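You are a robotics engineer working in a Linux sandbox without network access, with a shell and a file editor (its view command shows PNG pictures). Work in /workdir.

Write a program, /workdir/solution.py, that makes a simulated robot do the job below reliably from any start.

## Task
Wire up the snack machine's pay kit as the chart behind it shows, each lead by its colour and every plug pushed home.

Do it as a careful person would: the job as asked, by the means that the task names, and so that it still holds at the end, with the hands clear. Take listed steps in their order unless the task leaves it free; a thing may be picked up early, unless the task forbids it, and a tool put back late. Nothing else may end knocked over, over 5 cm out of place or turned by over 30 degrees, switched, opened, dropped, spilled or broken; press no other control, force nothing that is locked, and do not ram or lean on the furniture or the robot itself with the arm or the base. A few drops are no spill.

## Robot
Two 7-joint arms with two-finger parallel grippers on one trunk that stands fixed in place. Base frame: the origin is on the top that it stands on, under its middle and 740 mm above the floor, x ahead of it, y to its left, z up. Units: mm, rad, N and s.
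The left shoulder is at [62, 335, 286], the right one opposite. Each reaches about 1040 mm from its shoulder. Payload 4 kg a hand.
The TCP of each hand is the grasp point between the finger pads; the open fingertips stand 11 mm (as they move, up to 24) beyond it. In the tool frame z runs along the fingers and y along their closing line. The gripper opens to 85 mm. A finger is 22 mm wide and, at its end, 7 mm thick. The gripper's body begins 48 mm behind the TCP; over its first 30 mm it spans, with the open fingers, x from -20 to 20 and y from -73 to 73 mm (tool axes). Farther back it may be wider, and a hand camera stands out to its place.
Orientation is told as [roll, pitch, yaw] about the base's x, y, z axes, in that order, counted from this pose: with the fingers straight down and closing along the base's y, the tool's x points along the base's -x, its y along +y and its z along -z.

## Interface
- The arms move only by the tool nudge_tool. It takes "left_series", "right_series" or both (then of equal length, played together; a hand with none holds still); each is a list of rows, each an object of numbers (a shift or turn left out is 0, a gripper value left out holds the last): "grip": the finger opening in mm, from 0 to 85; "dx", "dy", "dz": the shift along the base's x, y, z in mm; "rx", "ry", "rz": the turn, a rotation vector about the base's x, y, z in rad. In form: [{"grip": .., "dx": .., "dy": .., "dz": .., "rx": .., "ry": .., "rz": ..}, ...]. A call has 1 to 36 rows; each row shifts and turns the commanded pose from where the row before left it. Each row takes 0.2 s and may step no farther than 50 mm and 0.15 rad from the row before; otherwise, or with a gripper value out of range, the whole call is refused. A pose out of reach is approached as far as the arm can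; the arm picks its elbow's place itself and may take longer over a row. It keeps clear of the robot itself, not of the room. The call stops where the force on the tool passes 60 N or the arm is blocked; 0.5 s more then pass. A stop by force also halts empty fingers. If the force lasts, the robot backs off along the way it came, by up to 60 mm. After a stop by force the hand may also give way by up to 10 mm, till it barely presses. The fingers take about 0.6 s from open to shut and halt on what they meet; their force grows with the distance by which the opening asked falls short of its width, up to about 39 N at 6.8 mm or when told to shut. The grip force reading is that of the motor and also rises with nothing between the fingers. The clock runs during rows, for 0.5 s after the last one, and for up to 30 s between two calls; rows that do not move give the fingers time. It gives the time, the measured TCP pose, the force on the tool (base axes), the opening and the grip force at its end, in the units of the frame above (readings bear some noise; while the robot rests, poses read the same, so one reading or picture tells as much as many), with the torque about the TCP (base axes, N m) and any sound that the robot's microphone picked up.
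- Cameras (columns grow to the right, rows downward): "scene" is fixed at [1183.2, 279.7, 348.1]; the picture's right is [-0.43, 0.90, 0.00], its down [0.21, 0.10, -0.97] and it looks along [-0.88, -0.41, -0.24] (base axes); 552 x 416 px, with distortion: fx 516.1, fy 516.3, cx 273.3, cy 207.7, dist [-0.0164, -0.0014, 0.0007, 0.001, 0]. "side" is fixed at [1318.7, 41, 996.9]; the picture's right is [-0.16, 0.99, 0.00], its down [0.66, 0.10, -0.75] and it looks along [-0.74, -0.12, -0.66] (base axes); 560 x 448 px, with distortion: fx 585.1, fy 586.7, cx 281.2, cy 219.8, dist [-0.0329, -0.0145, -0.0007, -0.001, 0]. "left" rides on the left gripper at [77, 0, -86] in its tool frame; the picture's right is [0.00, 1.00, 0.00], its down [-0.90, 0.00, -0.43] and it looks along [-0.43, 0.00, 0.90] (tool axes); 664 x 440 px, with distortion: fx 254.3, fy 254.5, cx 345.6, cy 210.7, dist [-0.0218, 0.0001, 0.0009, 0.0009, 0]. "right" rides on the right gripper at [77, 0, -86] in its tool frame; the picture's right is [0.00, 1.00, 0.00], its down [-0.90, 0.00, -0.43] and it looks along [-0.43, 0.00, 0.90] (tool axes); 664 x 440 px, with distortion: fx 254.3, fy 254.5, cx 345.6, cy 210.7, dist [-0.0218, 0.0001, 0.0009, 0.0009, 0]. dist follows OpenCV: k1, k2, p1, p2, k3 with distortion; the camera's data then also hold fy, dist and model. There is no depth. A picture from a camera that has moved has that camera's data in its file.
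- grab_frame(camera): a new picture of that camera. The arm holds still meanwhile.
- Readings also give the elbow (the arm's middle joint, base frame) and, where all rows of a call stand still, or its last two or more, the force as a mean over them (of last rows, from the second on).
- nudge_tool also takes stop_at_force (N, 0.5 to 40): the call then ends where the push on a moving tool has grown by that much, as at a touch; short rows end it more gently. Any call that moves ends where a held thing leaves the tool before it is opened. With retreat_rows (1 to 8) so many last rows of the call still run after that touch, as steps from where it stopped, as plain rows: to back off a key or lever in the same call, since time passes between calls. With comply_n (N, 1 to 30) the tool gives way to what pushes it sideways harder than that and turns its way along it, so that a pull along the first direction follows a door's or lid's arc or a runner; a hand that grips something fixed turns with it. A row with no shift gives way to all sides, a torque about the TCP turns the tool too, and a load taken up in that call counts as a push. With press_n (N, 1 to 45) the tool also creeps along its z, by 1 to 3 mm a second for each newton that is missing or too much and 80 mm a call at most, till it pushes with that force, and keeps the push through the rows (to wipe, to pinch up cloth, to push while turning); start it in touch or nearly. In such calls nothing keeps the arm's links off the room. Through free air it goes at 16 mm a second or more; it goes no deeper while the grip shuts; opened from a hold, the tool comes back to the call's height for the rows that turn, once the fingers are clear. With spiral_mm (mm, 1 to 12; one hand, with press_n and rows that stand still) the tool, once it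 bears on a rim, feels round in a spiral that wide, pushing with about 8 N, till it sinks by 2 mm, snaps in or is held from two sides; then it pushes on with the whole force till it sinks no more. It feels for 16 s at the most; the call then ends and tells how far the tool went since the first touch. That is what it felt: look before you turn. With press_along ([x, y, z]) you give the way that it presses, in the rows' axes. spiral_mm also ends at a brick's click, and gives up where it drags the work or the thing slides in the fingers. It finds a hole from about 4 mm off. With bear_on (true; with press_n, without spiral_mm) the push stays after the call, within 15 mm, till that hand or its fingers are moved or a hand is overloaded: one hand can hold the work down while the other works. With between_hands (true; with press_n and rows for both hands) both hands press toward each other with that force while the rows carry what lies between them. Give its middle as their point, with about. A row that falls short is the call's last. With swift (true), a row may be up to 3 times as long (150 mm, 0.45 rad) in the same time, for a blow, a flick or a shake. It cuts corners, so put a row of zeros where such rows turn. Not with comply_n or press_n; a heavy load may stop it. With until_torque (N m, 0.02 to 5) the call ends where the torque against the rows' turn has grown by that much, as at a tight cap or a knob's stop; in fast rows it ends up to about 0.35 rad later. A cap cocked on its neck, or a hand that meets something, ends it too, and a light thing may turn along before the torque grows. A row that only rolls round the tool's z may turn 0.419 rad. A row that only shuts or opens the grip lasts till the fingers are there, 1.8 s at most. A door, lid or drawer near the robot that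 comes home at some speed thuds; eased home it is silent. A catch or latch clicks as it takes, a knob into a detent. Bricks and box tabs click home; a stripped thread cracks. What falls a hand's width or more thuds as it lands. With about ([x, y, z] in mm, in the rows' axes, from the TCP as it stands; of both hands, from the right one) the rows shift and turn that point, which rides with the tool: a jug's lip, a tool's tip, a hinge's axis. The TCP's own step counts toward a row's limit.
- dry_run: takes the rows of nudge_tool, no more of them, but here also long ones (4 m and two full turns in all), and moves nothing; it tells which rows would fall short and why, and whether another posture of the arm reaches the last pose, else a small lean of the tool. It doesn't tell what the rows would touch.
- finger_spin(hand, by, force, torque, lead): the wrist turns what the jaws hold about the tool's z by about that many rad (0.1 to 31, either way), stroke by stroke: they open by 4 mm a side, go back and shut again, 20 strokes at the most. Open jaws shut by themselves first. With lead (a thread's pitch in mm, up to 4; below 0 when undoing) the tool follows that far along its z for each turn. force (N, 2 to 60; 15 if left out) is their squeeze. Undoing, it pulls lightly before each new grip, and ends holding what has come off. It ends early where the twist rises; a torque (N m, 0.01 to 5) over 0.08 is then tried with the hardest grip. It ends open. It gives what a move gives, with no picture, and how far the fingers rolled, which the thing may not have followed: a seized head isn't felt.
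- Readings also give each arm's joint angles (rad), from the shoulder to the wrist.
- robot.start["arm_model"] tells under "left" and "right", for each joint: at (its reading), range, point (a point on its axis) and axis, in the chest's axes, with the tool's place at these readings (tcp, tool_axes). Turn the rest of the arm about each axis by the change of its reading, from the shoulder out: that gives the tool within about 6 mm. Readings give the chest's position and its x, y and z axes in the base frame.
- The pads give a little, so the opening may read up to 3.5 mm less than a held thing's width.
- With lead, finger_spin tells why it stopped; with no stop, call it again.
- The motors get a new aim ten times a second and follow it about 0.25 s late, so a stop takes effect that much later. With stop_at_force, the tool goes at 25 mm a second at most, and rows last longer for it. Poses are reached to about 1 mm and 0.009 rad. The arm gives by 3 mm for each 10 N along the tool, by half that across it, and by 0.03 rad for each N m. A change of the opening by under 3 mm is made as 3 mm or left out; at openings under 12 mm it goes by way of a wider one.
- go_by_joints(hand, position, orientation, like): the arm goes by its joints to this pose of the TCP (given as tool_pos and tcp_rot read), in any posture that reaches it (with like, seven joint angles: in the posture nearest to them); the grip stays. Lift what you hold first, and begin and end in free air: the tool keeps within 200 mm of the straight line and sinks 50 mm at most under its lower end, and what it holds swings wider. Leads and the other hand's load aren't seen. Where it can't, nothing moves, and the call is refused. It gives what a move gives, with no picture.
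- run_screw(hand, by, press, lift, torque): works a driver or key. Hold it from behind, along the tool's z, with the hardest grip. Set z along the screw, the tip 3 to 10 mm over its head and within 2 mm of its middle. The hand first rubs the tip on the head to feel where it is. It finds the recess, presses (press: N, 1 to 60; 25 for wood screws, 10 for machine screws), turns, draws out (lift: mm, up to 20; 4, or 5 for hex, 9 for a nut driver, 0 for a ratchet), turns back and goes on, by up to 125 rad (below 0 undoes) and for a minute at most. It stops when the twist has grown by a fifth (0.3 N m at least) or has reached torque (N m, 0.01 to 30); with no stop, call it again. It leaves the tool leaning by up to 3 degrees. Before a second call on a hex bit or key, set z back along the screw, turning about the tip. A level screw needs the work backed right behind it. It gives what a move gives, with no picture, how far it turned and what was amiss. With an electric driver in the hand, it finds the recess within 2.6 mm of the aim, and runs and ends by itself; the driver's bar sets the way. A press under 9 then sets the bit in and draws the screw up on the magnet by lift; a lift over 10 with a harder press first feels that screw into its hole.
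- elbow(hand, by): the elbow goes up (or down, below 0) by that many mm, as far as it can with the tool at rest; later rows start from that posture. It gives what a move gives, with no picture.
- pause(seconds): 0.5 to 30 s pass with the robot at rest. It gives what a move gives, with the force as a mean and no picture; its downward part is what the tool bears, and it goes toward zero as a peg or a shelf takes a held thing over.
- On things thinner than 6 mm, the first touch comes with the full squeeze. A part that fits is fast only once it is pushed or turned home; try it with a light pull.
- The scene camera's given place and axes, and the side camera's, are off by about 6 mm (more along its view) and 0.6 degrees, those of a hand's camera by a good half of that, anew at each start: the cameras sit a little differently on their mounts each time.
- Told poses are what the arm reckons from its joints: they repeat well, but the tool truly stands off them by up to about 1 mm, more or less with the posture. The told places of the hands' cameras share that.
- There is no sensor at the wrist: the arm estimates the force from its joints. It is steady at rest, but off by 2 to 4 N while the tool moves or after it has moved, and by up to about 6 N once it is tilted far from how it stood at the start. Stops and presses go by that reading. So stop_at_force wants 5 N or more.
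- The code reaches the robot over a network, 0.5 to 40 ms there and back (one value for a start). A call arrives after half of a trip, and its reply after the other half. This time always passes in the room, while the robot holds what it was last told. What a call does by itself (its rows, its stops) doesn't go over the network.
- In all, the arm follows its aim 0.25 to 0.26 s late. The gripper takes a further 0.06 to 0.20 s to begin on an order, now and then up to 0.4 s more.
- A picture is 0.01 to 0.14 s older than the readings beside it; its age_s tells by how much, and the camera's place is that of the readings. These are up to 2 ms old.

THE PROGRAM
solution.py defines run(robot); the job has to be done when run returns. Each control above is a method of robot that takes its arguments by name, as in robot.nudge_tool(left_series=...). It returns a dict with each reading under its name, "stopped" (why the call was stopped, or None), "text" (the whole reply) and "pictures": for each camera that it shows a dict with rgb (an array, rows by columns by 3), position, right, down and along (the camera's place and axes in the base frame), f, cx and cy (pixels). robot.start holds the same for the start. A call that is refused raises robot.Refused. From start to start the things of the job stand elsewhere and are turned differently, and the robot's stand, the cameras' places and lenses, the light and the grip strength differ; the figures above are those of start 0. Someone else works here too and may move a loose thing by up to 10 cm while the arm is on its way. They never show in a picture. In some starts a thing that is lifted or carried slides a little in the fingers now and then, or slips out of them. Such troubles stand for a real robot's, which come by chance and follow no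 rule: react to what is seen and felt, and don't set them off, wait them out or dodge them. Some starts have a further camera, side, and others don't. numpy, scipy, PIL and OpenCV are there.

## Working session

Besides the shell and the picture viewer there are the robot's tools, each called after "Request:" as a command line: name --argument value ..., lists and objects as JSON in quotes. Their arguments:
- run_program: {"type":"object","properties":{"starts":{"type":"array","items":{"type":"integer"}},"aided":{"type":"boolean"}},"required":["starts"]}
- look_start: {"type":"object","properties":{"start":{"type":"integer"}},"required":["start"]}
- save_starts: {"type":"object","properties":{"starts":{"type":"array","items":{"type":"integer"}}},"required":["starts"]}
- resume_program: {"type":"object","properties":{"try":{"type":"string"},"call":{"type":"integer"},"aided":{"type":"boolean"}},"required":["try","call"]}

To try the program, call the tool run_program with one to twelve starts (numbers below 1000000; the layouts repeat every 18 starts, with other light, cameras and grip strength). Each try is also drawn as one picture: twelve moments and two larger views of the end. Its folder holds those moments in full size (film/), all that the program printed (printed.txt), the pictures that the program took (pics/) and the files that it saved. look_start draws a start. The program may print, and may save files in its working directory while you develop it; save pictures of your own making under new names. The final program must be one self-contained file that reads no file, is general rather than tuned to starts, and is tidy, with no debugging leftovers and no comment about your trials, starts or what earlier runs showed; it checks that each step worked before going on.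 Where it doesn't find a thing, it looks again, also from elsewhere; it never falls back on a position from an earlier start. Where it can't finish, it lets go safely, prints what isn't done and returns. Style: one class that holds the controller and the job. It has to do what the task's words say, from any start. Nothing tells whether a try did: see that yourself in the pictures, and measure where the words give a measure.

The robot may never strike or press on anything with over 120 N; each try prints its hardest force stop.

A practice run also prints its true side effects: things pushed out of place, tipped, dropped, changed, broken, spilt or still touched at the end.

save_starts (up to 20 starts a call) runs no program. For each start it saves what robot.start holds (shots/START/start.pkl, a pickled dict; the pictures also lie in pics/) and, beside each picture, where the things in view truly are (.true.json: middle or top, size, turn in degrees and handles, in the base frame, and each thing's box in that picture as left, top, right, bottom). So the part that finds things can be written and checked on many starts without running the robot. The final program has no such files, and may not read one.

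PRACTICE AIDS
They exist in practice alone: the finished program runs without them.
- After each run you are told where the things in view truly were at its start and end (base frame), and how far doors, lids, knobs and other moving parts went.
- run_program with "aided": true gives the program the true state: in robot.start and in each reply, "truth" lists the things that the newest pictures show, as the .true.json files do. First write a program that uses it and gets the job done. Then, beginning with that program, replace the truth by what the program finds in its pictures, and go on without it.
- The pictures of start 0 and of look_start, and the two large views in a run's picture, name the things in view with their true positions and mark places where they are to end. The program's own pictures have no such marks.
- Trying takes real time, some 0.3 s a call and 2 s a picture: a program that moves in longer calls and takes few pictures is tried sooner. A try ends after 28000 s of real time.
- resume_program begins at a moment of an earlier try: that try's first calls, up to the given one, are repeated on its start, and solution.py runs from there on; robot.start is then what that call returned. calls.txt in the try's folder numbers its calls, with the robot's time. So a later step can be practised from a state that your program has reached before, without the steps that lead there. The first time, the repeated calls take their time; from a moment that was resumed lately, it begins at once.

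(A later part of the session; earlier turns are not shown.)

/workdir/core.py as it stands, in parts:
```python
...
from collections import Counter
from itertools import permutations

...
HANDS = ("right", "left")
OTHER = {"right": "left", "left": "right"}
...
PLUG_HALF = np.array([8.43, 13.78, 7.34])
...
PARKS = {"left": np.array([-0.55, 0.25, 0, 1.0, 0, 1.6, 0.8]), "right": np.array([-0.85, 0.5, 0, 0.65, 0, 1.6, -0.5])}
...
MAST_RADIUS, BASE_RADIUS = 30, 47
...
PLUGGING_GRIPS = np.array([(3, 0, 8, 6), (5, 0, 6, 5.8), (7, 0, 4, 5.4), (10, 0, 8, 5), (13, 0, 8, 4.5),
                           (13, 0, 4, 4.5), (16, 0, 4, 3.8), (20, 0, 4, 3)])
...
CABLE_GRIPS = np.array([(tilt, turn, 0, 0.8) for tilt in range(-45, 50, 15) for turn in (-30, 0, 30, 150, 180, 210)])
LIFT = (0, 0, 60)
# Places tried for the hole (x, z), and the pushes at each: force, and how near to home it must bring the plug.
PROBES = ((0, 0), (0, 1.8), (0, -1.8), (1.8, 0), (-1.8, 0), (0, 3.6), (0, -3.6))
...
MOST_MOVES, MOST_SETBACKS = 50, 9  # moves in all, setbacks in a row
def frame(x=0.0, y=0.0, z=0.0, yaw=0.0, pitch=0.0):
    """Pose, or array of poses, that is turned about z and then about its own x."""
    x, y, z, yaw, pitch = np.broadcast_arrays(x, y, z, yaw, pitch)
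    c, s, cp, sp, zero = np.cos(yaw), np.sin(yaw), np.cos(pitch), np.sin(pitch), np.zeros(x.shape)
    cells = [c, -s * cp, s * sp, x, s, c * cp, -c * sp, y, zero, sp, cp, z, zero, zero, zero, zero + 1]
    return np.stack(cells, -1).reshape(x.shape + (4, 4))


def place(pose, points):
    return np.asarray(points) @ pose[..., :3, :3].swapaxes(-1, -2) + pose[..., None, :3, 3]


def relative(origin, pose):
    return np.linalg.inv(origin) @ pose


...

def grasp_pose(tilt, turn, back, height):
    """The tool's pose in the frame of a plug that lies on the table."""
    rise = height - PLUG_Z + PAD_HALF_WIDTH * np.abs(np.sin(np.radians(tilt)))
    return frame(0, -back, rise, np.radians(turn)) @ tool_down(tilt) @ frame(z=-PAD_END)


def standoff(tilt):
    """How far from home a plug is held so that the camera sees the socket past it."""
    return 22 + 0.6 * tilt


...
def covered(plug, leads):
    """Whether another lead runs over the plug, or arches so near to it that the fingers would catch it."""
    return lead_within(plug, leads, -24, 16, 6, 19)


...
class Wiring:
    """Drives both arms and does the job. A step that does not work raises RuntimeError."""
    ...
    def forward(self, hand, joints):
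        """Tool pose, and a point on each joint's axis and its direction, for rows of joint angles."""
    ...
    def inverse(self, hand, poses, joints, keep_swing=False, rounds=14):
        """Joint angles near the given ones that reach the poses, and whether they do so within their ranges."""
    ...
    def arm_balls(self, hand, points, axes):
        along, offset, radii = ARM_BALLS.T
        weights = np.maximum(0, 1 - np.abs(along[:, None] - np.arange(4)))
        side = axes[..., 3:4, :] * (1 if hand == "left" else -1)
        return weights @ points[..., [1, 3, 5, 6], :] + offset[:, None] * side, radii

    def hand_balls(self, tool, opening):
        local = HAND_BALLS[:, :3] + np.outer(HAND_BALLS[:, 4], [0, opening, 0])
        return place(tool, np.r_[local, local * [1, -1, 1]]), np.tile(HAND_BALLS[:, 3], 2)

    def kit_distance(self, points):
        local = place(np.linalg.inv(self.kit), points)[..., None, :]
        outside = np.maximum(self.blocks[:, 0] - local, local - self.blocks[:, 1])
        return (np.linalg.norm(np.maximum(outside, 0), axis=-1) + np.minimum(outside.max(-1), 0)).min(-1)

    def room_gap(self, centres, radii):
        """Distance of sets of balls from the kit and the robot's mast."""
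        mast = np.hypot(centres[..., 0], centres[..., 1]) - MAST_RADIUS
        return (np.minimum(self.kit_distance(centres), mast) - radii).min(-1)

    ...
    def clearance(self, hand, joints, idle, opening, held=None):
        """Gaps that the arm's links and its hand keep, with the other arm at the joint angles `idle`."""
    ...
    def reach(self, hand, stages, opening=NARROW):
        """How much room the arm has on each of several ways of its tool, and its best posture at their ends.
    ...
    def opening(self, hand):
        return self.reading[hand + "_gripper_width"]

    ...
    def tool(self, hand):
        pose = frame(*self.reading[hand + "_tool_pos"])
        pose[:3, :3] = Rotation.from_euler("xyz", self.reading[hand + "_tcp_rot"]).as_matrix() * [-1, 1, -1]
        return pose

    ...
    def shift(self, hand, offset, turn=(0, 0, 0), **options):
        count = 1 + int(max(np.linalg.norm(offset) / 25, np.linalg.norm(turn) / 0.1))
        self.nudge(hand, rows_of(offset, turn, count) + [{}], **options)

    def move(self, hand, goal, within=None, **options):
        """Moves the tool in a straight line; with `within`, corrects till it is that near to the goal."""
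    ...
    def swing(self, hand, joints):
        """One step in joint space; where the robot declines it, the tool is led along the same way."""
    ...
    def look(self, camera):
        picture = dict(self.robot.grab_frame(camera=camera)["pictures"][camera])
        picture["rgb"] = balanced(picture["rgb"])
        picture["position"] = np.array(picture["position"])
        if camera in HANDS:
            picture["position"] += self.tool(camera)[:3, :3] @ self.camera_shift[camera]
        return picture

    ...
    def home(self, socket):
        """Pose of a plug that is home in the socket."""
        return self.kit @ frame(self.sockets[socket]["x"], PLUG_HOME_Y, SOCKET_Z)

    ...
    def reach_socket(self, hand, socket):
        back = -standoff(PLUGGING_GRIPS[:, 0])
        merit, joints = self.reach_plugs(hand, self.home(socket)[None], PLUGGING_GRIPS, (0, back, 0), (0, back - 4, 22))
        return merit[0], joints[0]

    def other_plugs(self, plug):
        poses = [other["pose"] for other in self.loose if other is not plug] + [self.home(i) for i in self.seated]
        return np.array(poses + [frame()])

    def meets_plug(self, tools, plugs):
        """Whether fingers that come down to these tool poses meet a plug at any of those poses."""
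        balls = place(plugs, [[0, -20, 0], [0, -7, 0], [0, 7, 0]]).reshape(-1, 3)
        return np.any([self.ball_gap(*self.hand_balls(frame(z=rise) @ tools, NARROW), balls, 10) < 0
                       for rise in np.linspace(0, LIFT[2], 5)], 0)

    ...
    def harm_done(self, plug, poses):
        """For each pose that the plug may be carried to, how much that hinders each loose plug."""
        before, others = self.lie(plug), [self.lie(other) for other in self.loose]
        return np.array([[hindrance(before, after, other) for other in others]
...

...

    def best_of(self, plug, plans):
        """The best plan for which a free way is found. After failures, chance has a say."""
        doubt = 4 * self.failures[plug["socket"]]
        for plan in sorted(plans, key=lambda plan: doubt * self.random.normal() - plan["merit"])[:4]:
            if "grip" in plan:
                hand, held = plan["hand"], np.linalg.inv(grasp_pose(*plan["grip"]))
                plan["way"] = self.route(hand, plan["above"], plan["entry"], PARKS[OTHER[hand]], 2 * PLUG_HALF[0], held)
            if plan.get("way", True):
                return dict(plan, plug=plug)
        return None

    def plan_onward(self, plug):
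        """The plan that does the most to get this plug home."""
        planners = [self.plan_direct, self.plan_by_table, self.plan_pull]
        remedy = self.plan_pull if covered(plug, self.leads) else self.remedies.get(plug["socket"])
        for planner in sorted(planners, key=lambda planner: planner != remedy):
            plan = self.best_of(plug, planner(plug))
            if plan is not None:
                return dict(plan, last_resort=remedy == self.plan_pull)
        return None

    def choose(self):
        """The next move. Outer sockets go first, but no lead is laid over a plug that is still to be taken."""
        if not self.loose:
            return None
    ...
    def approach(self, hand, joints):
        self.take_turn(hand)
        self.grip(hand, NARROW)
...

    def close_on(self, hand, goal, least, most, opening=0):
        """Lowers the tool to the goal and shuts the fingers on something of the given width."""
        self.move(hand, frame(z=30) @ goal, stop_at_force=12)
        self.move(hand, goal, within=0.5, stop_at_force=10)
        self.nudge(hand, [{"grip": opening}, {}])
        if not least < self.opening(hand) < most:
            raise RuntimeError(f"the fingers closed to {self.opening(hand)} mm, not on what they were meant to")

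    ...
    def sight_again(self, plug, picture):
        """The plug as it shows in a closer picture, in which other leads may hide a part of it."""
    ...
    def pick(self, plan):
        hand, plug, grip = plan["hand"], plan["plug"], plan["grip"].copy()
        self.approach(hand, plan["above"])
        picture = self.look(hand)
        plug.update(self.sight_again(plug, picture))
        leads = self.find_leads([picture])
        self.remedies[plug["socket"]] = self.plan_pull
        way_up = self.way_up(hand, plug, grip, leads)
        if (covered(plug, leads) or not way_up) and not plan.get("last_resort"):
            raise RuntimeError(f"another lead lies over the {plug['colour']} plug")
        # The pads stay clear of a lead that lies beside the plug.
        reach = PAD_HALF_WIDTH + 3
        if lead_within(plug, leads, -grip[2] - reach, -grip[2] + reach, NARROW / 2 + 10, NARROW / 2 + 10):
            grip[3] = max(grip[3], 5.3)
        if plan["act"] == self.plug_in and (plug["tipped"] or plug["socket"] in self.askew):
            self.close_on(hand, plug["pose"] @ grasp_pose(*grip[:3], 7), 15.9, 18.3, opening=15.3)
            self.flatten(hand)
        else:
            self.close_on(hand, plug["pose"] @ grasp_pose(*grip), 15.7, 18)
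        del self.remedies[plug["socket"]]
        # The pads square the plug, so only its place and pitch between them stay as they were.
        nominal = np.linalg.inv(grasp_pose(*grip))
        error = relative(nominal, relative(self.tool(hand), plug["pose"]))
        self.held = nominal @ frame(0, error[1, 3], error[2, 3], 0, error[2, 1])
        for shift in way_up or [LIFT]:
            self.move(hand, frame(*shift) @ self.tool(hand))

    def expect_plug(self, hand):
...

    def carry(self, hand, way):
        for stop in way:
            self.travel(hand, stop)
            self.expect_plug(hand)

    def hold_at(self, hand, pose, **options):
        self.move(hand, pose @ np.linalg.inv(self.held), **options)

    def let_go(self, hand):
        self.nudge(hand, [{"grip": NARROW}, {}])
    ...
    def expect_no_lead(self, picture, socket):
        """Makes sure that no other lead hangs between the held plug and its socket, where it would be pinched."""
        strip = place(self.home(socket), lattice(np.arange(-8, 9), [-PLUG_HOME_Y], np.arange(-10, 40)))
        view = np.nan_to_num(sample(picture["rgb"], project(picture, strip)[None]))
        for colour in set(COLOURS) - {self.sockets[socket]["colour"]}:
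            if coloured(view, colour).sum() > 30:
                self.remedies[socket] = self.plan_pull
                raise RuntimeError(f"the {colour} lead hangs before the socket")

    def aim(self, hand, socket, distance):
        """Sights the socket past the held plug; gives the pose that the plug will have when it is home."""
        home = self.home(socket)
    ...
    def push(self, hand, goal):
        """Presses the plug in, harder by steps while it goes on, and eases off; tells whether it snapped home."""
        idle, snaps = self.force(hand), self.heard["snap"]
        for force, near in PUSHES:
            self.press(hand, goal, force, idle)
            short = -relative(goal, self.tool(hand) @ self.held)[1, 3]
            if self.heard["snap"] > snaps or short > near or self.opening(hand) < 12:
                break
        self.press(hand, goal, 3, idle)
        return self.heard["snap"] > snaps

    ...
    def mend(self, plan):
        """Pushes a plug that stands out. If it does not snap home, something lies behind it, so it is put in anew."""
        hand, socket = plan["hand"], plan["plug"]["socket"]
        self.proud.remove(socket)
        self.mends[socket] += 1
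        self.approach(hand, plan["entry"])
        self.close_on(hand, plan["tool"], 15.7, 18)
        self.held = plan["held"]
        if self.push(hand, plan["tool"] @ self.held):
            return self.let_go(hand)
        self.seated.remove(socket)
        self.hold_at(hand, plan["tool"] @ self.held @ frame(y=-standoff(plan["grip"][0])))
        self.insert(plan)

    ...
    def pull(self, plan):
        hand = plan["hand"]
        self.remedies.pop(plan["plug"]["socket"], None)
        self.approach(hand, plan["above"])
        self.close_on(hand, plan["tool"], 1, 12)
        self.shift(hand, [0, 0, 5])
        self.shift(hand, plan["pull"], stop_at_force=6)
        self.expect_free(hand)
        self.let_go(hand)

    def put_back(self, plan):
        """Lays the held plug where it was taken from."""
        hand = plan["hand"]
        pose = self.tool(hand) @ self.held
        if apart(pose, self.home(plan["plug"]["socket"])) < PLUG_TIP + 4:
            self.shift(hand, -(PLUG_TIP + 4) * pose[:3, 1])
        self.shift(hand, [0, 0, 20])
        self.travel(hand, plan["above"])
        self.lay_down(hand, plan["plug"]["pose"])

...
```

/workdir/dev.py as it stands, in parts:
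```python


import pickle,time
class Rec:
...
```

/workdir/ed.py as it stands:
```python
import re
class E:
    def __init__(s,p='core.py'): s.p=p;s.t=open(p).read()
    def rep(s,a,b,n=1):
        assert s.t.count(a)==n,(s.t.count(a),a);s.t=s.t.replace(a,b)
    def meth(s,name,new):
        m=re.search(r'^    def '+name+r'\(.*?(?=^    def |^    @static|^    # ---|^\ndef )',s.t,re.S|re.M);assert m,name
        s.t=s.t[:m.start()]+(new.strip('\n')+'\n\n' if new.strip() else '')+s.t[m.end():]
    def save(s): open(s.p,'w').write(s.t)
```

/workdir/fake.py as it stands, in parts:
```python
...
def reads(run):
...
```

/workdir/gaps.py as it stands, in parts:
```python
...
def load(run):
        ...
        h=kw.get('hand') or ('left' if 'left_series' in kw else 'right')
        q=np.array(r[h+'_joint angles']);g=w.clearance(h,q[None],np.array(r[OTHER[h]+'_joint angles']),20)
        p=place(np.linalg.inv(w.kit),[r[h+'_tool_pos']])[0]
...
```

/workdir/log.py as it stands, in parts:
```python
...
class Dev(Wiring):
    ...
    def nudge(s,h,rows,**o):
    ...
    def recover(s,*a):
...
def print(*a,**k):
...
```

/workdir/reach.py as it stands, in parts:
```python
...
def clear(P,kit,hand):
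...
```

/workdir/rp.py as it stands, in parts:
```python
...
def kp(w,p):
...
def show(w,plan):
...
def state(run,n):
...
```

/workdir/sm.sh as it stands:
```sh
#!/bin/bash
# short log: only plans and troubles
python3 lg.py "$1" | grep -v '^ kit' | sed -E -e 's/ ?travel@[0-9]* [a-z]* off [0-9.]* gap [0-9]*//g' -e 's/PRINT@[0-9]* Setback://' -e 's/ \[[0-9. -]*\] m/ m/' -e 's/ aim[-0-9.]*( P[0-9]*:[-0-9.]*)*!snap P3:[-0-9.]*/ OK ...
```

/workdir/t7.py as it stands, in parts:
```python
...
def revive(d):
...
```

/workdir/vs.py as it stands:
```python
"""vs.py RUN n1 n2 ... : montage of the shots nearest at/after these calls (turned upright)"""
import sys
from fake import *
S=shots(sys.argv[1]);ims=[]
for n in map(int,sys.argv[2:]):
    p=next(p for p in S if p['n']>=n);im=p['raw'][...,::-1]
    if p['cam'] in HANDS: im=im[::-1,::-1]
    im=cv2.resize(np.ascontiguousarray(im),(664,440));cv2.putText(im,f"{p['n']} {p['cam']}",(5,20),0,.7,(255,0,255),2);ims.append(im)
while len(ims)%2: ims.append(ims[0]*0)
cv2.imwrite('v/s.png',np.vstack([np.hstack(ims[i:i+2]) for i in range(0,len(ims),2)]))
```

```bash
cd /workdir && python3 gaps.py 036_start77 238 246; python3 gaps.py 036_start87 246 258; python3 - <<'EOF'
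from fake import *
for n,name,kw,r in reads('036_start77'):
    if n in(242,243): print(n,kw['left_series'][0],len(kw['left_series']),r['left_tool_pos'],r['left_tcp_rot'],r['left_elbow'])
for n,name,kw,r in reads('036_start87'):
    if n in(255,): print(n,kw['left_series'][0],len(kw['left_series']),r['left_tool_pos'],r['left_tcp_rot'],r['left_elbow'])
EOF
python3 vs.py 036_start77 235 241 248
```

```text
238 go_by r   468.7 [-674.8 -683.7  497.1] [-0.83  0.5   0.04  0.65 -0.02  1.6  -0.49] 238 
239 go_by l   471.2 [266.3 -30.6 151.8] [-0.06  0.91 -0.26  0.97  0.35  1.4   0.83] 52 
240 go_by l   472.5 [250.  -42.1  87.7] [-0.03  0.97 -0.25  1.06  0.36  1.26  0.77] 29 
242 nudge l   474.5 [251.6 -45.7  58.7] [-0.02  1.03 -0.21  1.02  0.31  1.25  0.62] 8 
243 nudge l   476.5 [254.4 -48.   36.9] [-0.01  1.06 -0.2   1.03  0.32  1.19  0.61] -1 LEANT
244 nudge l   477.4 [254.2 -48.   36.8] [-0.01  1.06 -0.2   1.03  0.32  1.19  0.61] -1 LEANT
245 nudge l   478.8 [251.8 -45.3  88.7] [-0.02  0.99 -0.21  1.    0.3   1.31  0.64] 20 LEANT
246 go_by l   481.1 [ 254.1 -100.9  200.6] [ 0.01  0.71 -0.01  1.21 -0.13  0.99  0.53] 92 
247 nudge l   468.5 [155.1 -69.8  61.5] [ 0.    0.93 -0.35  1.28  0.34  1.07 -0.01] 37 
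248 nudge l   470.4 [155.7 -70.   31.9] [ 0.01  0.97 -0.34  1.3   0.35  1.02 -0.01] 23 
249 nudge l   472.4 [155.4 -70.1  31.9] [ 0.    0.97 -0.34  1.3   0.34  1.02 -0.01] 24 
250 nudge l 18  475.7 [156.  -71.7  31.3] [ 0.01  0.97 -0.34  1.29  0.34  1.02 -0.01] 22 
251 nudge l   476.6 [156.1 -72.   31.3] [ 0.01  0.97 -0.34  1.29  0.34  1.02 -0.01] 22 
252 nudge l 3  478.7 [155.8 -71.5  31.5] [ 0.    0.97 -0.34  1.29  0.34  1.02 -0.01] 23 
253 nudge l   480.0 [155.3 -70.3  90.3] [-0.    0.89 -0.35  1.25  0.31  1.14  0.02] 49 
254 go_by l   482.6 [309.7 -51.3  84.5] [-0.11  1.08 -0.29  0.82  0.33  1.34  0.66] 7 
255 nudge l   483.5 [310.7 -48.4  63.4] [-0.12  1.1  -0.28  0.85  0.33  1.29  0.66] 2 LEANT
256 nudge l   484.4 [310.5 -49.   84.6] [-0.12  1.08 -0.29  0.83  0.32  1.33  0.67] 8 
257 go_by l   487.1 [154.9 -70.   90.5] [-0.    0.89 -0.36  1.26  0.33  1.13 -0.  ] 49 
258 go_by l   487.8 [155.1 -69.9  90.2] [-0.    0.89 -0.36  1.26  0.33  1.13 -0.  ] 49 
242 {'dx': 1.9816937056012307, 'dy': -0.5199000645124272, 'dz': -14.724963149637219, 'rx': -0.0005935316411325801, 'ry': -0.0004327965276401544, 'rz': 0.09184456275510419} 3 [660.1, 322.8, 58.7] [0.002, -0.174, 2.293] [420.0, 341.1, 503.0]
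243 {'dx': 0.18169370560121934, 'dy': 0.18009993548756142, 'dz': -15.22496314963722, 'rx': 0.0008508805863130744, 'ry': -0.0005629759558198133, 'rz': -0.000328806458384899} 3 [663.7, 323.2, 36.9] [-0.008, -0.166, 2.294] [426.1, 341.1, 492.9]
255 {'dx': -1.4916984140296563, 'dy': 1.9427349821413031, 'dz': -20.60183883236848, 'rx': -0.0021246071977510128, 'ry': -0.002122337461562109, 'rz': -0.0006798985717697872} 2 [704.9, 361.6, 63.4] [0.0, -0.089, 2.358] [431.0, 380.0, 478.1]
```

View /workdir/v/s.png

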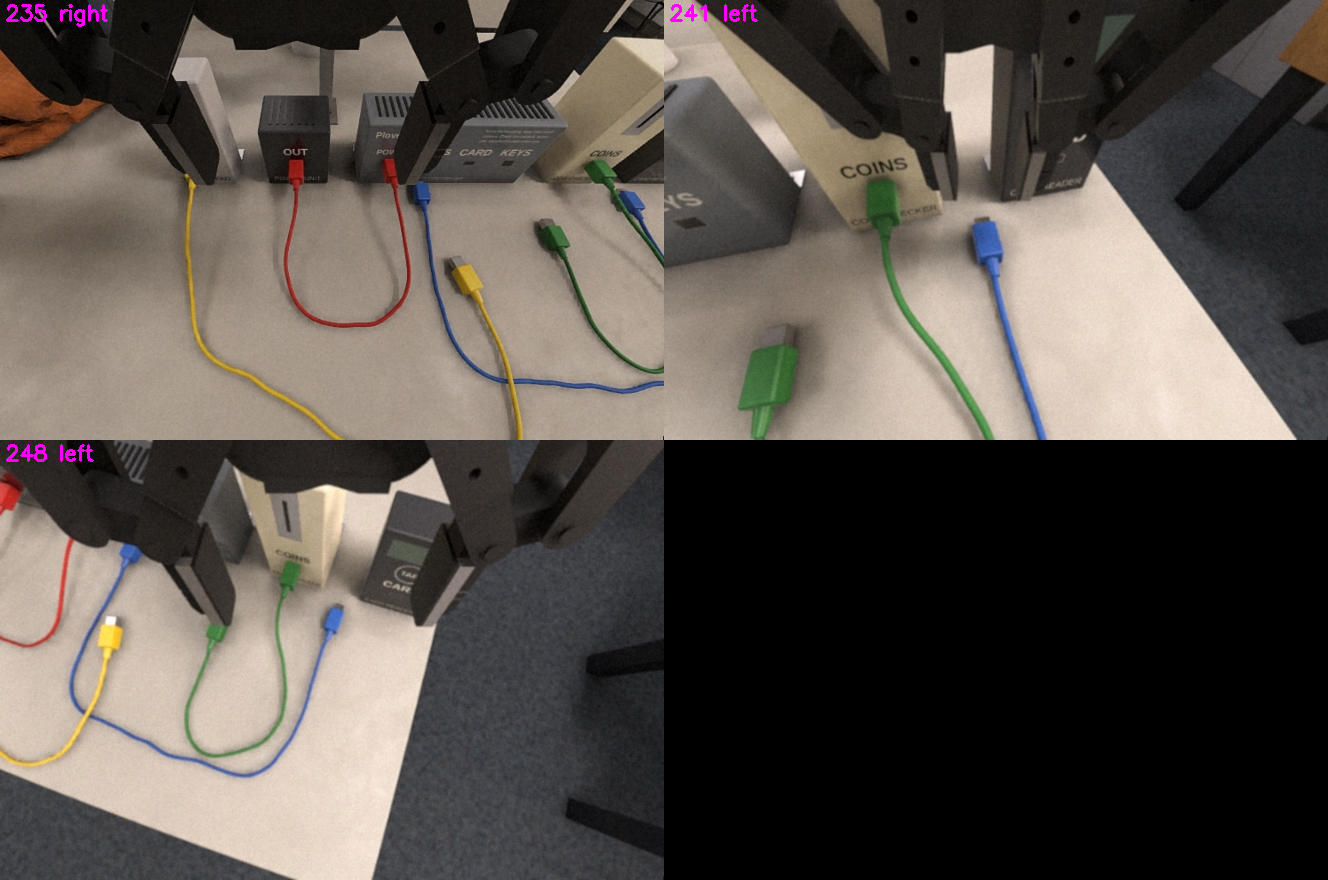

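```bash
cd /workdir && cat > gq.py <<'EOF'
from gaps import *
for d in sorted(sum((glob.glob('runs/'+a) for a in sys.argv[1:]),[])):
    run=d[5:]
    try:w=load(run)
    except Exception: continue
    G=[]
    for n,name,kw,r in reads(run):
        if n<30: continue
        h=kw.get('hand') or ('left' if 'left_series' in kw else 'right')
        q=np.array(r[h+'_joint angles']);g=w.clearance(h,q[None],np.array(r[OTHER[h]+'_joint angles']),20)[0][0]
        p=place(np.linalg.inv(w.kit),[r[h+'_tool_pos']])[0]
        G.append((round(g,1),n,h[0],'P' if 'press_n' in kw else name[0],p.round().astype(int).tolist()))
    G.sort();out=[]
    for g in G:
        if g[0]<9 and all(abs(g[1]-o[1])>8 for o in out): out.append(g)
    print(run,*[f'{g[0]}@{g[1]}{g[2]}{g[3]}{g[4]}'.replace(' ','') for g in out[:4]])
EOF
python3 gq.py '029_*' '032_*' '036_*'; python3 - <<'EOF'
from gaps import *
for run in('036_start87','036_start72'):
  w=load(run)
  for i,s in enumerate(w.sockets):
    for h in HANDS:
        m=w.reach_socket(h,i)[0]
        if np.isfinite(m).any() and m.max()<30: print(run,s['x'],h,m.round(1))
EOF
```

```text
029_start19 6.6@107ln[-309,-16,123]
029_start22
029_start28 7.5@98ln[-310,-22,123]
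029_start29
029_start30 6.0@110ln[-311,-19,122]
029_start31 5.7@114ln[-309,-18,124] 8.2@164ln[-199,-106,30]
029_start32 6.4@106lP[-311,-19,63]
029_start35
029_start43 5.5@364ln[190,-57,62]
029_start44 7.6@117ln[226,-94,26] 7.7@94ln[271,-123,27]
029_start51 6.5@473ln[119,-58,29]
029_start52 6.2@333ln[236,-106,29] 7.7@359ln[89,-58,29]
032_start36 5.9@73ln[-312,-20,123] 7.3@122ln[-211,-98,30] 7.4@59ln[-271,-56,30]
032_start38
032_start39 2.1@164ln[-195,-125,30] 7.8@91ln[-311,-19,122]
032_start42 6.2@209ln[170,-101,32] 8.5@425ln[120,-48,29]
032_start45 7.1@107ln[-312,-18,121]
032_start46 8.5@81ln[-310,-48,62]
032_start61
032_start62 8.3@202ln[190,-53,62]
032_start69 4.5@415ln[119,-58,30] 4.9@127ln[183,-98,30] 5.4@302ln[270,-149,29] 8.0@399ln[120,-48,29]
032_start70 3.9@134ln[154,-122,26]
032_start71 3.4@190ln[185,-99,31] 4.2@316ln[151,-68,29] 6.0@339ln[180,-59,30] 6.7@136ln[143,-163,28]
036_start41 3.7@488ln[120,-57,30] 7.9@444ln[200,-136,29]
036_start72 7.1@59ln[-272,-56,29] 7.7@74ln[-310,-22,121]
036_start77 -0.5@243ln[254,-48,37] 6.7@277ln[253,-85,26] 7.5@151ln[120,-47,29]
036_start78 4.7@337ln[119,-58,30] 8.4@142ln[239,-88,26]
036_start79 8.7@269ln[190,-52,62]
036_start80 7.4@200ln[190,-52,63]
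036_start82 6.2@88ln[-309,-18,124]
036_start83 8.8@107ln[-309,-48,63]
036_start86 4.8@95ln[-312,-16,121]
036_start87 1.6@255ln[311,-48,63] 5.1@135ln[184,-98,31] 7.5@1066ln[-40,-188,27] 7.7@680ln[-1,-86,30]
036_start88 3.8@118ln[151,-123,27] 7.4@321ln[236,-105,28] 7.9@345ln[89,-59,30]
036_start89
036_start87 75 right [16.1 16.3 16.4 16.2 15.9 16.1 15.6 14.5]
036_start87 190 left [-inf -inf -inf  5.1  4.9  8.  -inf -inf]
036_start87 310 left [12.4  3.1 -inf -inf -inf -inf -inf -inf]
036_start72 -310 left [ 9.4  7.5  5.1 -inf -inf -inf -inf -inf]
036_start72 190 left [-inf -inf -inf  6.1 12.1  8.9 16.9 10.4]
```

```bash
cd /workdir && cat > q1.py <<'EOF'
from rp import *
for n in (90,275,383,536):
    w=state('036_start87',n);p=next(p for p in w.loose if w.sockets[p['socket']]['x']==190)
    print(n,kp(w,p['pose']),'harm',w.harm_done(p,[w.home(p['socket'])]).round(1))
    for f in (w.plan_direct,w.plan_by_table,w.plan_pull): print('   ',f.__name__,show(w,w.best_of(p,f(p))))
EOF
python3 q1.py; python3 t7.py 036_start87:50:720
```

```text
90 (220,-187,-34) harm [[0.  0.  0.  0.  0.  0.8 0. ]]
    plan_direct None
    plan_by_table None
    plan_pull green(220,-187,-34)>190 pull right m-105 h0.0 [-116.   32.    0.]
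275 (220,-186,-34) harm [[0.  0.  0.  0.  0.  0.8 0.5]]
    plan_direct None
    plan_by_table green(220,-186,-34)>190 relocate left m-171 h0.0 (300,-160,-0)
    plan_pull green(220,-186,-34)>190 pull right m-106 h0.0 [-119.   18.    0.]
383 (220,-187,-34) harm [[0.  0.  0.  0.7]]
    plan_direct None
    plan_by_table None
    plan_pull green(220,-187,-34)>190 pull right m-106 h0.0 [-118.   21.    0.]
536 (221,-185,-61) harm [[0]]
    plan_direct None
    plan_by_table green(221,-185,-61)>190 relocate right m-142 h1.0 (0,-65,-0)
    plan_pull green(221,-185,-61)>190 pull right m-111 h0.0 [-109.   51.    0.]
```

View /workdir/v/s.png

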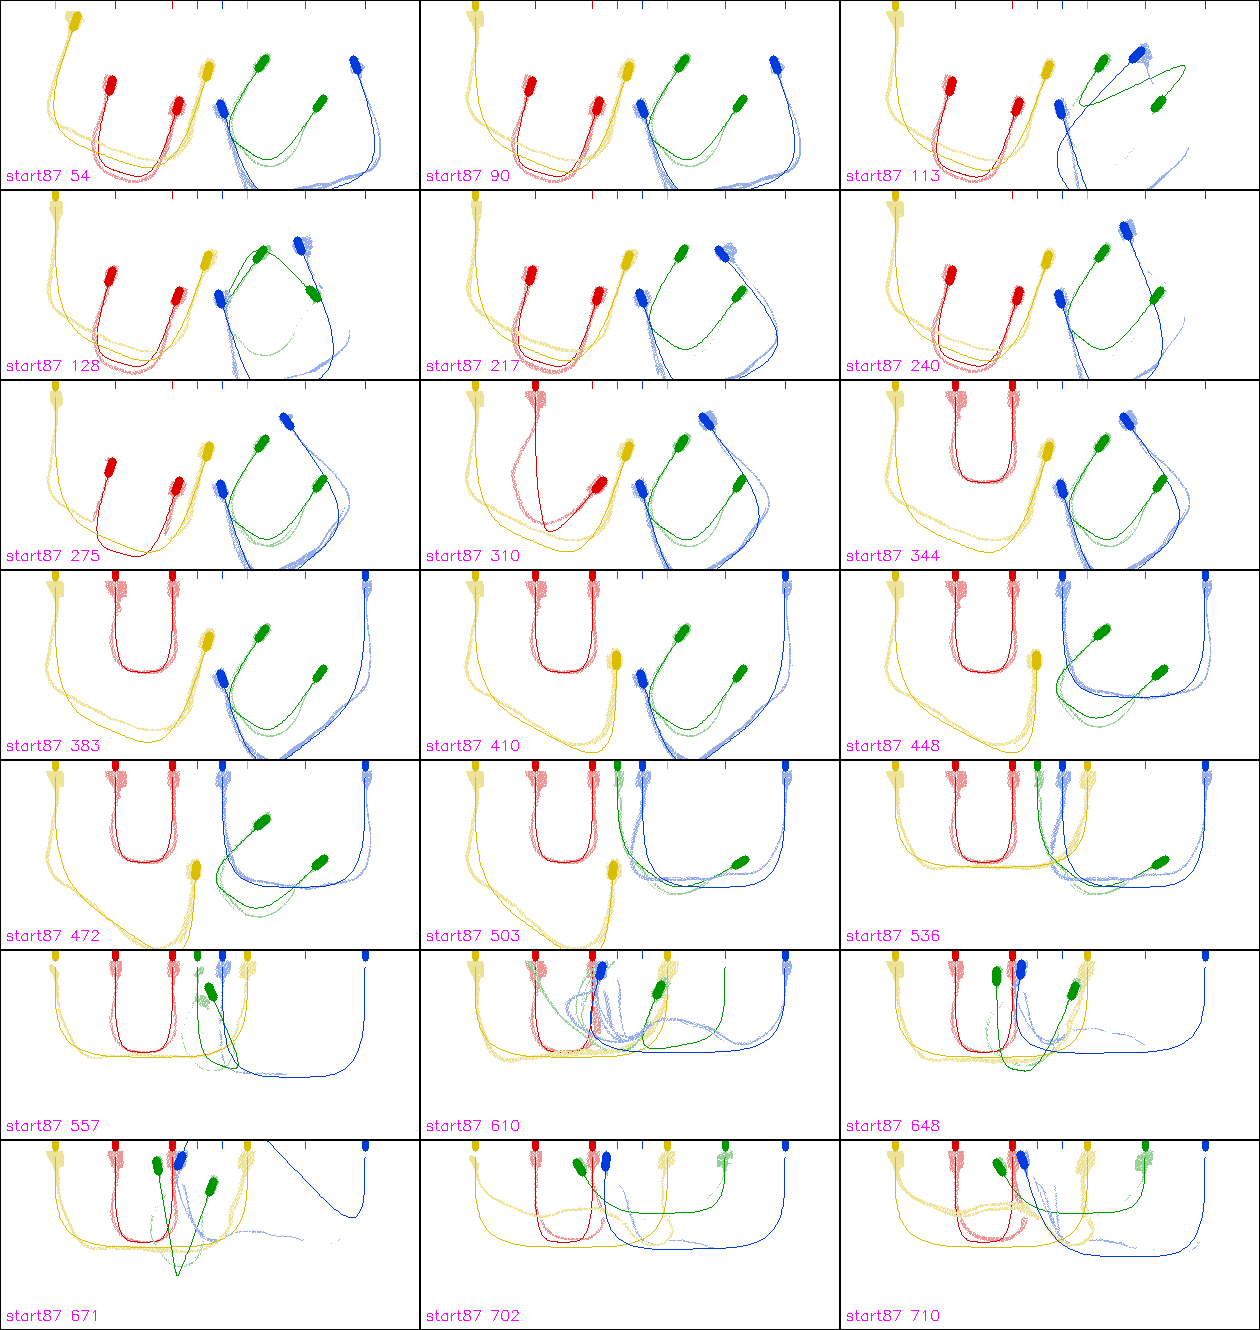

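```bash
cd /workdir && cat > q2.py <<'EOF'
from gaps import *
import core
for run,L in(('036_start87',((5,'left'),(7,'left'),(3,'right'))),('036_start72',((2,'left'),(5,'left'),(7,'left')))):
  w=load(run)
  for i,h in L:
    m,J=w.reach_socket(h,i);out=[]
    for g,j,mm in zip(PLUGGING_GRIPS,J,m):
        back=-standoff(g[0]);P=np.array([w.home(i)@frame(*o)@grasp_pose(*g) for o in((0,back-4,22),(0,back,0),(0,0,0),(0,0,60))])
        q=j[None];G=[]
        for p in P:
            q,ok=w.inverse(h,p[None],q);b=w.arm_balls(h,*w.forward(h,q)[1:]);G.append((w.clearance(h,q,PARKS[OTHER[h]],30)[0][0],(w.kit_distance(b[0])-b[1]).min()))
        G=np.array(G);out.append(f"t{g[0]:.0f}:{G[:3,0].min():.0f}/{G[:3,1].min():.0f}/up{G[3,0]:.0f}/h{w.room_gap(*w.hand_balls(P,30)).min():.1f}")
    print(run,w.sockets[i]['x'],h,*out)
EOF
python3 q2.py; for r in 028_start33 029_start51 032_start69; do ./sm.sh $r 110; done
```

```text
036_start87 190 left t3:-39/-39/up-45/h-2.3 t5:-43/-43/up-41/h-1.0 t7:-48/-48/up-38/h0.0 t10:22/22/up65/h1.5 t13:6/6/up51/h4.0 t13:9/9/up54/h3.1 t16:-7/-7/up37/h5.2 t20:-31/-31/up17/h8.6
036_start87 310 left t3:13/13/up41/h5.6 t5:4/4/up35/h6.0 t7:-7/-7/up32/h6.4 t10:-32/-32/up13/h11.7 t13:-42/-42/up-13/h12.0 t13:-42/-42/up-9/h8.0 t16:-45/-45/up-23/h8.2 t20:-48/-48/up-46/h8.6
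036_start87 75 right t3:64/64/up105/h8.1 t5:65/65/up106/h8.5 t7:66/66/up106/h7.5 t10:71/71/up109/h11.7 t13:74/74/up111/h12.0 t13:72/72/up110/h8.0 t16:76/76/up111/h8.2 t20:81/81/up114/h8.6
036_start72 -310 left t3:10/11/up8/h5.6 t5:7/9/up6/h6.0 t7:5/5/up5/h6.4 t10:-3/-3/up2/h11.5 t13:-9/-9/up-10/h12.0 t13:-8/-8/up-6/h8.0 t16:-15/-15/up-16/h8.2 t20:-25/-25/up-28/h8.6
036_start72 190 left t3:-68/-68/up-69/h-2.3 t5:-70/-70/up-68/h-1.0 t7:-72/-72/up-66/h0.0 t10:34/34/up71/h1.5 t13:38/38/up57/h4.0 t13:36/36/up56/h3.1 t16:29/29/up50/h5.2 t20:14/14/up37/h8.6
036_start72 310 left t3:42/42/up80/h5.6 t5:43/43/up84/h6.0 t7:44/44/up75/h6.4 t10:41/41/up78/h11.7 t13:41/41/up70/h12.0 t13:40/40/up72/h8.0 t16:42/42/up66/h8.2 t20:41/41/up66/h8.6
== runs/028_start33
44 yellow (-269,-23,-19) -> -310 R m31 OK
76 blue (290,-112,20) -> 310 REL L m-18 spot(150,-90,-0) 
102 red (-198,-152,-16) -> -190 R m37 OK
128 red (-62,-190,-40) -> -75 R m37 OK
156 yellow (-7,-121,-18) -> 75 REL R m3 spot(-30,-200,-0) h1.7/0.3 
174 blue (22,-196,18) -> 25 R m25 OK
205 green (101,-103,-50) -> -25 R m34 OK
259 blue (151,-83,23) -> 310 L m-3 OK
293 yellow (-28,-199,-6) -> 75 R m14 OK
321 green (230,-182,-77) -> 190 REL R m-59 spot(60,-65,-0) 
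340 green (63,-64,9) -> 190 pull R None m-41 at(79,-151,26,102)[-107.1 -54.12 0.] COV 
354 green (25,-130,-28) -> 190 pull R None m-36 at(-29,-239,24,-146)[-77.05 21.52 0.] COV 
368 green (7,-163,-63) -> 190 REL L m6 spot(120,-48,-0) 
391 green (119,-47,-3) -> 190 L m-5 OK seated@429 proud [] PRINT@430 All eight plugs are home.
== runs/029_start51
48 yellow (-269,-23,-18) -> -310 R m31 OK
86 blue (288,-109,18) -> 310 REL L m-2 spot(150,-90,0) 
115 blue (151,-88,16) -> 310 L m-3 OK
150 red (-198,-153,-15) -> -190 R m37 OK
182 red (-62,-190,-39) -> -75 R m37 OK
218 yellow (-6,-122,-17) -> 75 REL R m34 spot(-30,-200,0) h1.6/0.0 
244 blue (21,-197,15) -> 25 R m26 OK
280 green (101,-105,-53) -> -25 R m34 OK
324 yellow (-30,-198,-4) -> 75 R m11 OK
358 green (218,-184,-62) -> 190 REL R m-63 spot(60,-65,0) 
376 green (62,-63,12) -> 190 pull R None m-42 at(82,-152,26,100)[-108.51 -51.24 0.] COV 
392 green (25,-127,-31) -> 190 pull R None m-49 at(-80,-236,24,140)[-92.01 77.03 0.] COV 
408 green (20,-132,-42) -> 190 pull R None m-43 at(-48,-210,24,33)[-59.62 53.35 0.] COV 
425 green (5,-146,-76) -> 190 pull R None m-60 at(-156,-144,24,-127)[74.3 -29.66 0.] COV 
440 green (36,-137,-38) -> 190 REL L m24 spot(120,-48,0) 
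464 green (118,-46,-8) -> 190 L m-4 OK seated@502 proud [] PRINT@503 All eight plugs are home.
== runs/032_start69
50 yellow (-269,-23,-19) -> -310 R m31 OK
83 blue (289,-110,17) -> 310 REL L m-21 spot(180,-90,-0) h0.0/0.4 
118 blue (181,-86,11) -> 310 L m-8 OK
155 red (-199,-153,-16) -> -190 R m37 OK
188 red (-62,-190,-40) -> -75 R m37 OK
220 yellow (-4,-118,-18) -> 75 REL R m38 spot(-30,-200,-0) h1.6/0.0 
247 blue (22,-193,16) -> 25 R m26 OK
281 green (217,-184,-43) -> 190 REL L m-163 spot(270,-160,-0) 
313 green (269,-160,-3) -> 190 REL L m-107 spot(180,-120,-0) 
334 yellow (-29,-199,-5) -> 75 R m13 h0.1/0.0 OK
360 green (104,-115,-5) -> -25 REL L m44 spot(-30,-48,-0) 
386 green (179,-112,-28) -> 190 REL L m28 spot(120,-48,-0) 
407 green (121,-49,-4) -> 190 L m-7 OK
438 green (-27,-49,15) -> -25 R m39 OK seated@472 proud [] PRINT@473 All eight plugs are home.
```

```bash
cd /workdir && cat > e21.py <<'EOF'
from ed import E
e=E()
e.rep('''MAST_RADIUS, BASE_RADIUS = 30, 47
''','''MAST_RADIUS, BASE_RADIUS = 30, 47
LEAST_ROOM = 6.5  # between an arm's links and anything else
''')
e.rep('''PLUGGING_GRIPS = np.array([(3, 0, 8, 6), (5, 0, 6, 5.8), (7, 0, 4, 5.4), (10, 0, 8, 5), (13, 0, 8, 4.5),
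                           (13, 0, 4, 4.5), (16, 0, 4, 3.8), (20, 0, 4, 3)])''','''PLUGGING_GRIPS = np.array([(0, 0, 8, 6.2), (3, 0, 8, 6), (7, 0, 4, 5.4), (10, 0, 8, 5), (11.5, 0, 8, 4.7),
                           (13, 0, 8, 4.5), (13, 0, 4, 4.5), (16, 0, 4, 3.8), (20, 0, 4, 3)])''')
e.rep("np.where(merit > 4, np.minimum","np.where(merit > LEAST_ROOM, np.minimum")
e.rep("np.abs(self.joints(hand) - stop).max() > 0.02:","np.abs(self.joints(hand) - stop).max() > 0.008:")
e.rep('''    def take_turn(self, hand):''','''    def make_room(self, hand, goal):
        """Swings the elbow if the links would come too near to the kit when the tool goes straight to the goal."""
        joints, _ = self.inverse(hand, goal[None], self.joints(hand)[None])
        if self.room_gap(*self.arm_balls(hand, *self.forward(hand, joints)[1:])) < LEAST_ROOM - 1:
            merit, postures = self.reach(hand, [goal[None], self.tool(hand)[None]])
            if np.isinf(merit[0]):
                raise RuntimeError(f"the {hand} arm has too little room")
            self.swing(hand, postures[0])

    def take_turn(self, hand):''')
e.rep('''        self.move(hand, frame(z=30) @ goal, stop_at_force=12)
''','''        self.make_room(hand, goal)
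        self.move(hand, frame(z=30) @ goal, stop_at_force=12)
''')
e.rep('''        self.hold_at(hand, frame(z=15) @ spot)
''','''        self.make_room(hand, spot @ np.linalg.inv(self.held))
        self.hold_at(hand, frame(z=15) @ spot)
''')
e.rep('''        home = self.home(socket)
        for _ in range(3):
''','''        home = self.home(socket)
        self.make_room(hand, home @ frame(y=-distance) @ np.linalg.inv(self.held))
        for _ in range(3):
''')
e.save()
EOF
python3 e21.py; python3 q2.py | cut -c1-230; cat > q3.py <<'EOF'
from gaps import *
E=[]
for d in sorted(glob.glob('runs/036_*')):
    run=d[5:];w=load(run);R=reads(run);G=lambda h,q:w.room_gap(*w.arm_balls(h,*w.forward(h,q)[1:]))[0]
    for i,(n,name,kw,r) in enumerate(R):
        if n>35 and 'left_series' in kw and kw.get('stop_at_force')==12 and R[i+1][2].get('stop_at_force')==10:
            w.reading=R[i+1][3];goal=w.tool('left');act=G('left',w.joints('left')[None])
            q,_=w.inverse('left',goal[None],np.array(R[i-1][3]['left_joint angles'])[None])
            if act<25:E.append((round(act,1),round(G('left',q)-act,1)))
print(sorted(E))
EOF
python3 q3.py
```

```text
036_start87 190 left t0:-4/-4/up20/h-4.7 t3:-39/-39/up-45/h-2.3 t7:-48/-48/up-38/h0.0 t10:22/22/up65/h1.5 t12:14/14/up58/h3.1 t13:6/6/up51/h4.0 t13:9/9/up54/h3.1 t16:-7/-7/up37/h5.2 t20:-31/-31/up17/h8.6
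036_start87 310 left t0:24/24/up46/h2.1 t3:13/13/up41/h5.6 t7:-7/-7/up32/h6.4 t10:-32/-32/up13/h11.7 t12:-42/-42/up2/h11.9 t13:-42/-42/up-13/h12.0 t13:-42/-42/up-9/h8.0 t16:-45/-45/up-23/h8.2 t20:-48/-48/up-46/h8.6
036_start87 75 right t0:62/62/up103/h4.8 t3:64/64/up105/h8.1 t7:66/66/up106/h7.5 t10:71/71/up109/h11.7 t12:73/73/up110/h11.9 t13:74/74/up111/h12.0 t13:72/72/up110/h8.0 t16:76/76/up111/h8.2 t20:81/81/up114/h8.6
036_start72 -310 left t0:13/13/up14/h2.1 t3:10/11/up8/h5.6 t7:5/5/up5/h6.4 t10:-3/-3/up2/h11.5 t12:-6/-5/up-6/h11.9 t13:-9/-9/up-10/h12.0 t13:-8/-8/up-6/h8.0 t16:-15/-15/up-16/h8.2 t20:-25/-25/up-28/h8.6
036_start72 190 left t0:20/20/up74/h-4.7 t3:-68/-68/up-69/h-2.3 t7:-72/-72/up-66/h0.0 t10:34/34/up71/h1.5 t12:37/37/up57/h3.1 t13:38/38/up57/h4.0 t13:36/36/up56/h3.1 t16:29/29/up50/h5.2 t20:14/14/up37/h8.6
036_start72 310 left t0:39/39/up76/h2.1 t3:42/42/up80/h5.6 t7:44/44/up75/h6.4 t10:41/41/up78/h11.7 t12:42/42/up74/h11.9 t13:41/41/up70/h12.0 t13:40/40/up72/h8.0 t16:42/42/up66/h8.2 t20:41/41/up66/h8.6
[(np.float64(-0.5), np.float64(0.6)), (np.float64(3.7), np.float64(0.2)), (np.float64(3.8), np.float64(-0.0)), (np.float64(5.0), np.float64(-0.2)), (np.float64(5.1), np.float64(0.8)), (np.float64(6.7), np.float64(-0.2)), (np.float64(7.4), np.float64(-0.1)), (np.float64(7.5), np.float64(-0.0)), (np.float64(7.7), np.float64(0.4)), (np.float64(7.9), np.float64(-1.3)), (np.float64(7.9), np.float64(0.1)), (np.float64(8.2), np.float64(0.2)), (np.float64(8.4), np.float64(-0.4)), (np.float64(9.2), np.float64(0.2)), (np.float64(9.5), np.float64(0.6)), (np.float64(10.3), np.float64(0.4)), (np.float64(10.4), np.float64(0.4)), (np.float64(12.0), np.float64(-0.2)), (np.float64(12.0), np.float64(0.8)), (np.float64(12.1), np.float64(0.2)), (np.float64(12.3), np.float64(0.5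)), (np.float64(12.9), np.float64(0.5)), (np.float64(13.0), np.float64(0.5)), (np.float64(13.6), np.float64(0.3)), (np.float64(14.2), np.float64(0.3)), (np.float64(14.8), np.float64(0.5)), (np.float64(14.9), np.float64(0.1)), (np.float64(14.9), np.float64(0.4)), (np.float64(15.9), np.float64(0.2)), (np.float64(15.9), np.float64(0.5)), (np.float64(16.0), np.float64(-0.4)), (np.float64(16.0), np.float64(-0.0)), (np.float64(16.9), np.float64(-0.4)), (np.float64(18.4), np.float64(-0.1)), (np.float64(18.5), np.float64(-0.0)), (np.float64(20.4), np.float64(-0.4)), (np.float64(21.3), np.float64(0.5)), (np.float64(21.3), np.float64(0.6)), (np.float64(21.5), np.float64(-0.3)), (np.float64(21.5), np.float64(-0.0)), (np.float64(21.7), np.float64(-0.4)), (np.float64(21.7), np.float64(0.7)), (np.float64(21.8), np.float64(0.7)), (np.float64(23.0), np.float64(0.2)), (np.float64(23.2), np.float64(0.6)), (np.float64(23.3), np.float64(-0.0)), (np.float64(23.4), np.float64(-0.2)), (np.float64(24.3), np.float64(0.5)), (np.float64(24.8), np.float64(0.5))]
```

```bash
cd /workdir && cat > e22.py <<'EOF'
from ed import E
e=E()
e.rep("[(0, 0, 8, 6.2), (3,","[(1.5, 0, 8, 6.1), (3,")
e.rep('''LIFT = (0, 0, 60)
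''','''ROLLING_GRIPS = np.array([(tilt, turn, 0, 9 - 0.19 * abs(tilt)) for tilt in (-10, 0, 10) for turn in (0, 180)])
ROLL = np.radians(52)  # a plug that lies on its side falls onto its face when it is tipped this far
UPRIGHT, ON_SIDE = (16, 18.3), (13.5, 16)  # finger openings on a plug
LIFT = (0, 0, 60)
''')
e.rep('''def grasp_pose(tilt''','''def rolled(angle):
    """Pose that is turned about y."""
    return frame(yaw=np.pi / 2, pitch=angle) @ frame(yaw=-np.pi / 2)


def grasp_pose(tilt''')
e.rep('''    def best_of(self, plug, plans):''','''    def plan_roll(self, plug):
        """Plans that tip a plug which lies on its side back onto its face."""
        plans, grasps = [], grasp_pose(*ROLLING_GRIPS.T)
        for hand, roll in product(HANDS, (-ROLL, ROLL)):
            way = frame(z=8) @ rolled(roll), frame(z=8) @ rolled(roll / 2), frame(), frame(*LIFT)
            stages = [plug["pose"] @ pose @ grasps for pose in way]
            merit, above = self.reach(hand, stages, 2 * PLUG_HALF[2])
            merit[self.meets_plug(np.array(stages), self.other_plugs(plug)).any(0)] = -np.inf
            merit = np.minimum(merit, 15) - np.abs(ROLLING_GRIPS[:, 0])
            plans += [{"act": self.roll, "merit": merit[i], "hand": hand, "above": above[i], "grasp": grasps[i], "roll": roll}
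                      for i in np.flatnonzero(np.isfinite(merit))]
        return plans

    def best_of(self, plug, plans):''')
e.rep("from itertools import permutations","from itertools import permutations, product")
e.meth('plan_onward','''
    def plan_onward(self, plug):
        """The plan that does the most to get this plug home. A poor spot on the table has to beat a pull."""
        remedy = self.plan_pull if covered(plug, self.leads) else self.remedies.get(plug["socket"])
        plans = []
        for planner in dict.fromkeys(filter(None, [remedy, self.plan_direct, self.plan_by_table, self.plan_pull])):
            plan = self.best_of(plug, planner(plug))
            if plan is not None:
                plans.append(dict(plan, last_resort=remedy == self.plan_pull))
                if planner != self.plan_by_table or plan["merit"] > -40:
                    break
        return max(plans, key=lambda plan: plan["merit"], default=None)
''')
e.meth('close_on','''
    def close_on(self, hand, goal, widths, opening=0):
        """Lowers the tool to the goal and shuts the fingers on something whose width lies in the given range."""
        self.make_room(hand, goal)
        self.move(hand, frame(z=30) @ goal, stop_at_force=12)
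        self.move(hand, goal, within=0.5, stop_at_force=10)
        self.nudge(hand, [{"grip": opening}, {}])
        if not widths[0] < self.opening(hand) < widths[1]:
            raise RuntimeError(f"the fingers closed to {self.opening(hand)} mm, not on what they were meant to")
''')
e.rep("7), 15.9, 18.3, opening=15.3)","7), UPRIGHT, opening=15.3)")
e.rep("grasp_pose(*grip), 15.7, 18)","grasp_pose(*grip), UPRIGHT)")
e.rep('plan["tool"], 15.7, 18)','plan["tool"], UPRIGHT)')
e.rep('plan["tool"], 1, 12)','plan["tool"], (1, 12))')
e.rep('''            self.expect_plug(hand)
        self.hold_at(hand, home @ frame(y=-distance))
''','''            self.expect_plug(hand)
            # Fingers that get beyond their place at home have slid along the plug.
            if relative(home, self.tool(hand) @ self.held)[1, 3] > 3:
                break
        self.hold_at(hand, home @ frame(y=-distance))
''')
e.rep("or short > near or self.opening","or not -3 < short <= near or self.opening")
e.rep('''    def put_back(self, plan):''','''    def roll(self, plan):
        """Sets the plug on its edge, past its balance, and draws the fingers out from under it."""
        hand, plug = plan["hand"], plan["plug"]
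        del self.remedies[plug["socket"]]
        self.approach(hand, plan["above"])
        pose = self.sight_again(plug, self.look(hand))["pose"]
        self.close_on(hand, pose @ plan["grasp"], ON_SIDE)
        self.move(hand, pose @ frame(z=12) @ rolled(plan["roll"]) @ plan["grasp"])
        self.shift(hand, [0, 0, -8], stop_at_force=6)
        self.nudge(hand, [{"grip": 20}, {}])
        self.move(hand, self.tool(hand) @ frame(z=-25))
        self.move(hand, pose @ frame(*LIFT) @ plan["grasp"])

    def put_back(self, plan):''')
e.rep('''                self.remedies[socket] = self.plan_pull
            self.recover(plan)
''','''                self.remedies[socket] = self.plan_pull
            if self.held is None and ON_SIDE[0] < self.opening(plan["hand"]) < ON_SIDE[1]:
                self.remedies[socket] = self.plan_roll
            self.recover(plan)
''')
e.save()
EOF
python3 e22.py; grep -h "inhand" runs/03[26]_*/log.txt | grep -o "w[0-9.]*" | sort | uniq -c | tr '\n' ' '; grep -h -o "closed to [0-9.]*" runs/0[23]*/log.txt | sort | uniq -c | tr '\n' ' '; cat > exp.py <<'EOF'
def run(robot):
    Dev.prepare=lambda s:None
    W=revive(robot);W.failures.clear();W.remedies[6]=W.plan_roll
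    pr=W.plan_roll
    Dev.plan_roll=lambda s,p:[q for q in Wiring.plan_roll(s,p) if q['roll']>0]
    W.remedies[6]=W.plan_roll
    global MOST_MOVES;MOST_MOVES=3
    W.run()
EOF
python3 resume.py 036_start87 956; python3 vs.py 036_start87 956 959 960 | tail -1; sed -n '955,963p' runs/036_start87/calls.txt
```

```text
      2 w16.6       2 w16.7      85 w16.8      14 w17.0      17 w17.1      56 w17.2      26 w17.3       3 closed to 0.0       1 closed to 14.8       1 closed to 15.1       5 closed to 15.3       6 closed to 15.5       1 closed to 15.6       1 closed to 18.3       1 closed to 18.5       1 closed to 19.6       2 closed to 22.4 state of call 956
955 1734.0 s nudge_tool
956 1734.0 s grab_frame
957 1735.8 s nudge_tool
958 1737.8 s go_by_joints
959 1737.8 s grab_frame
960 1739.8 s nudge_tool
961 1741.7 s nudge_tool
962 1742.8 s nudge_tool
963 1743.9 s nudge_tool
```

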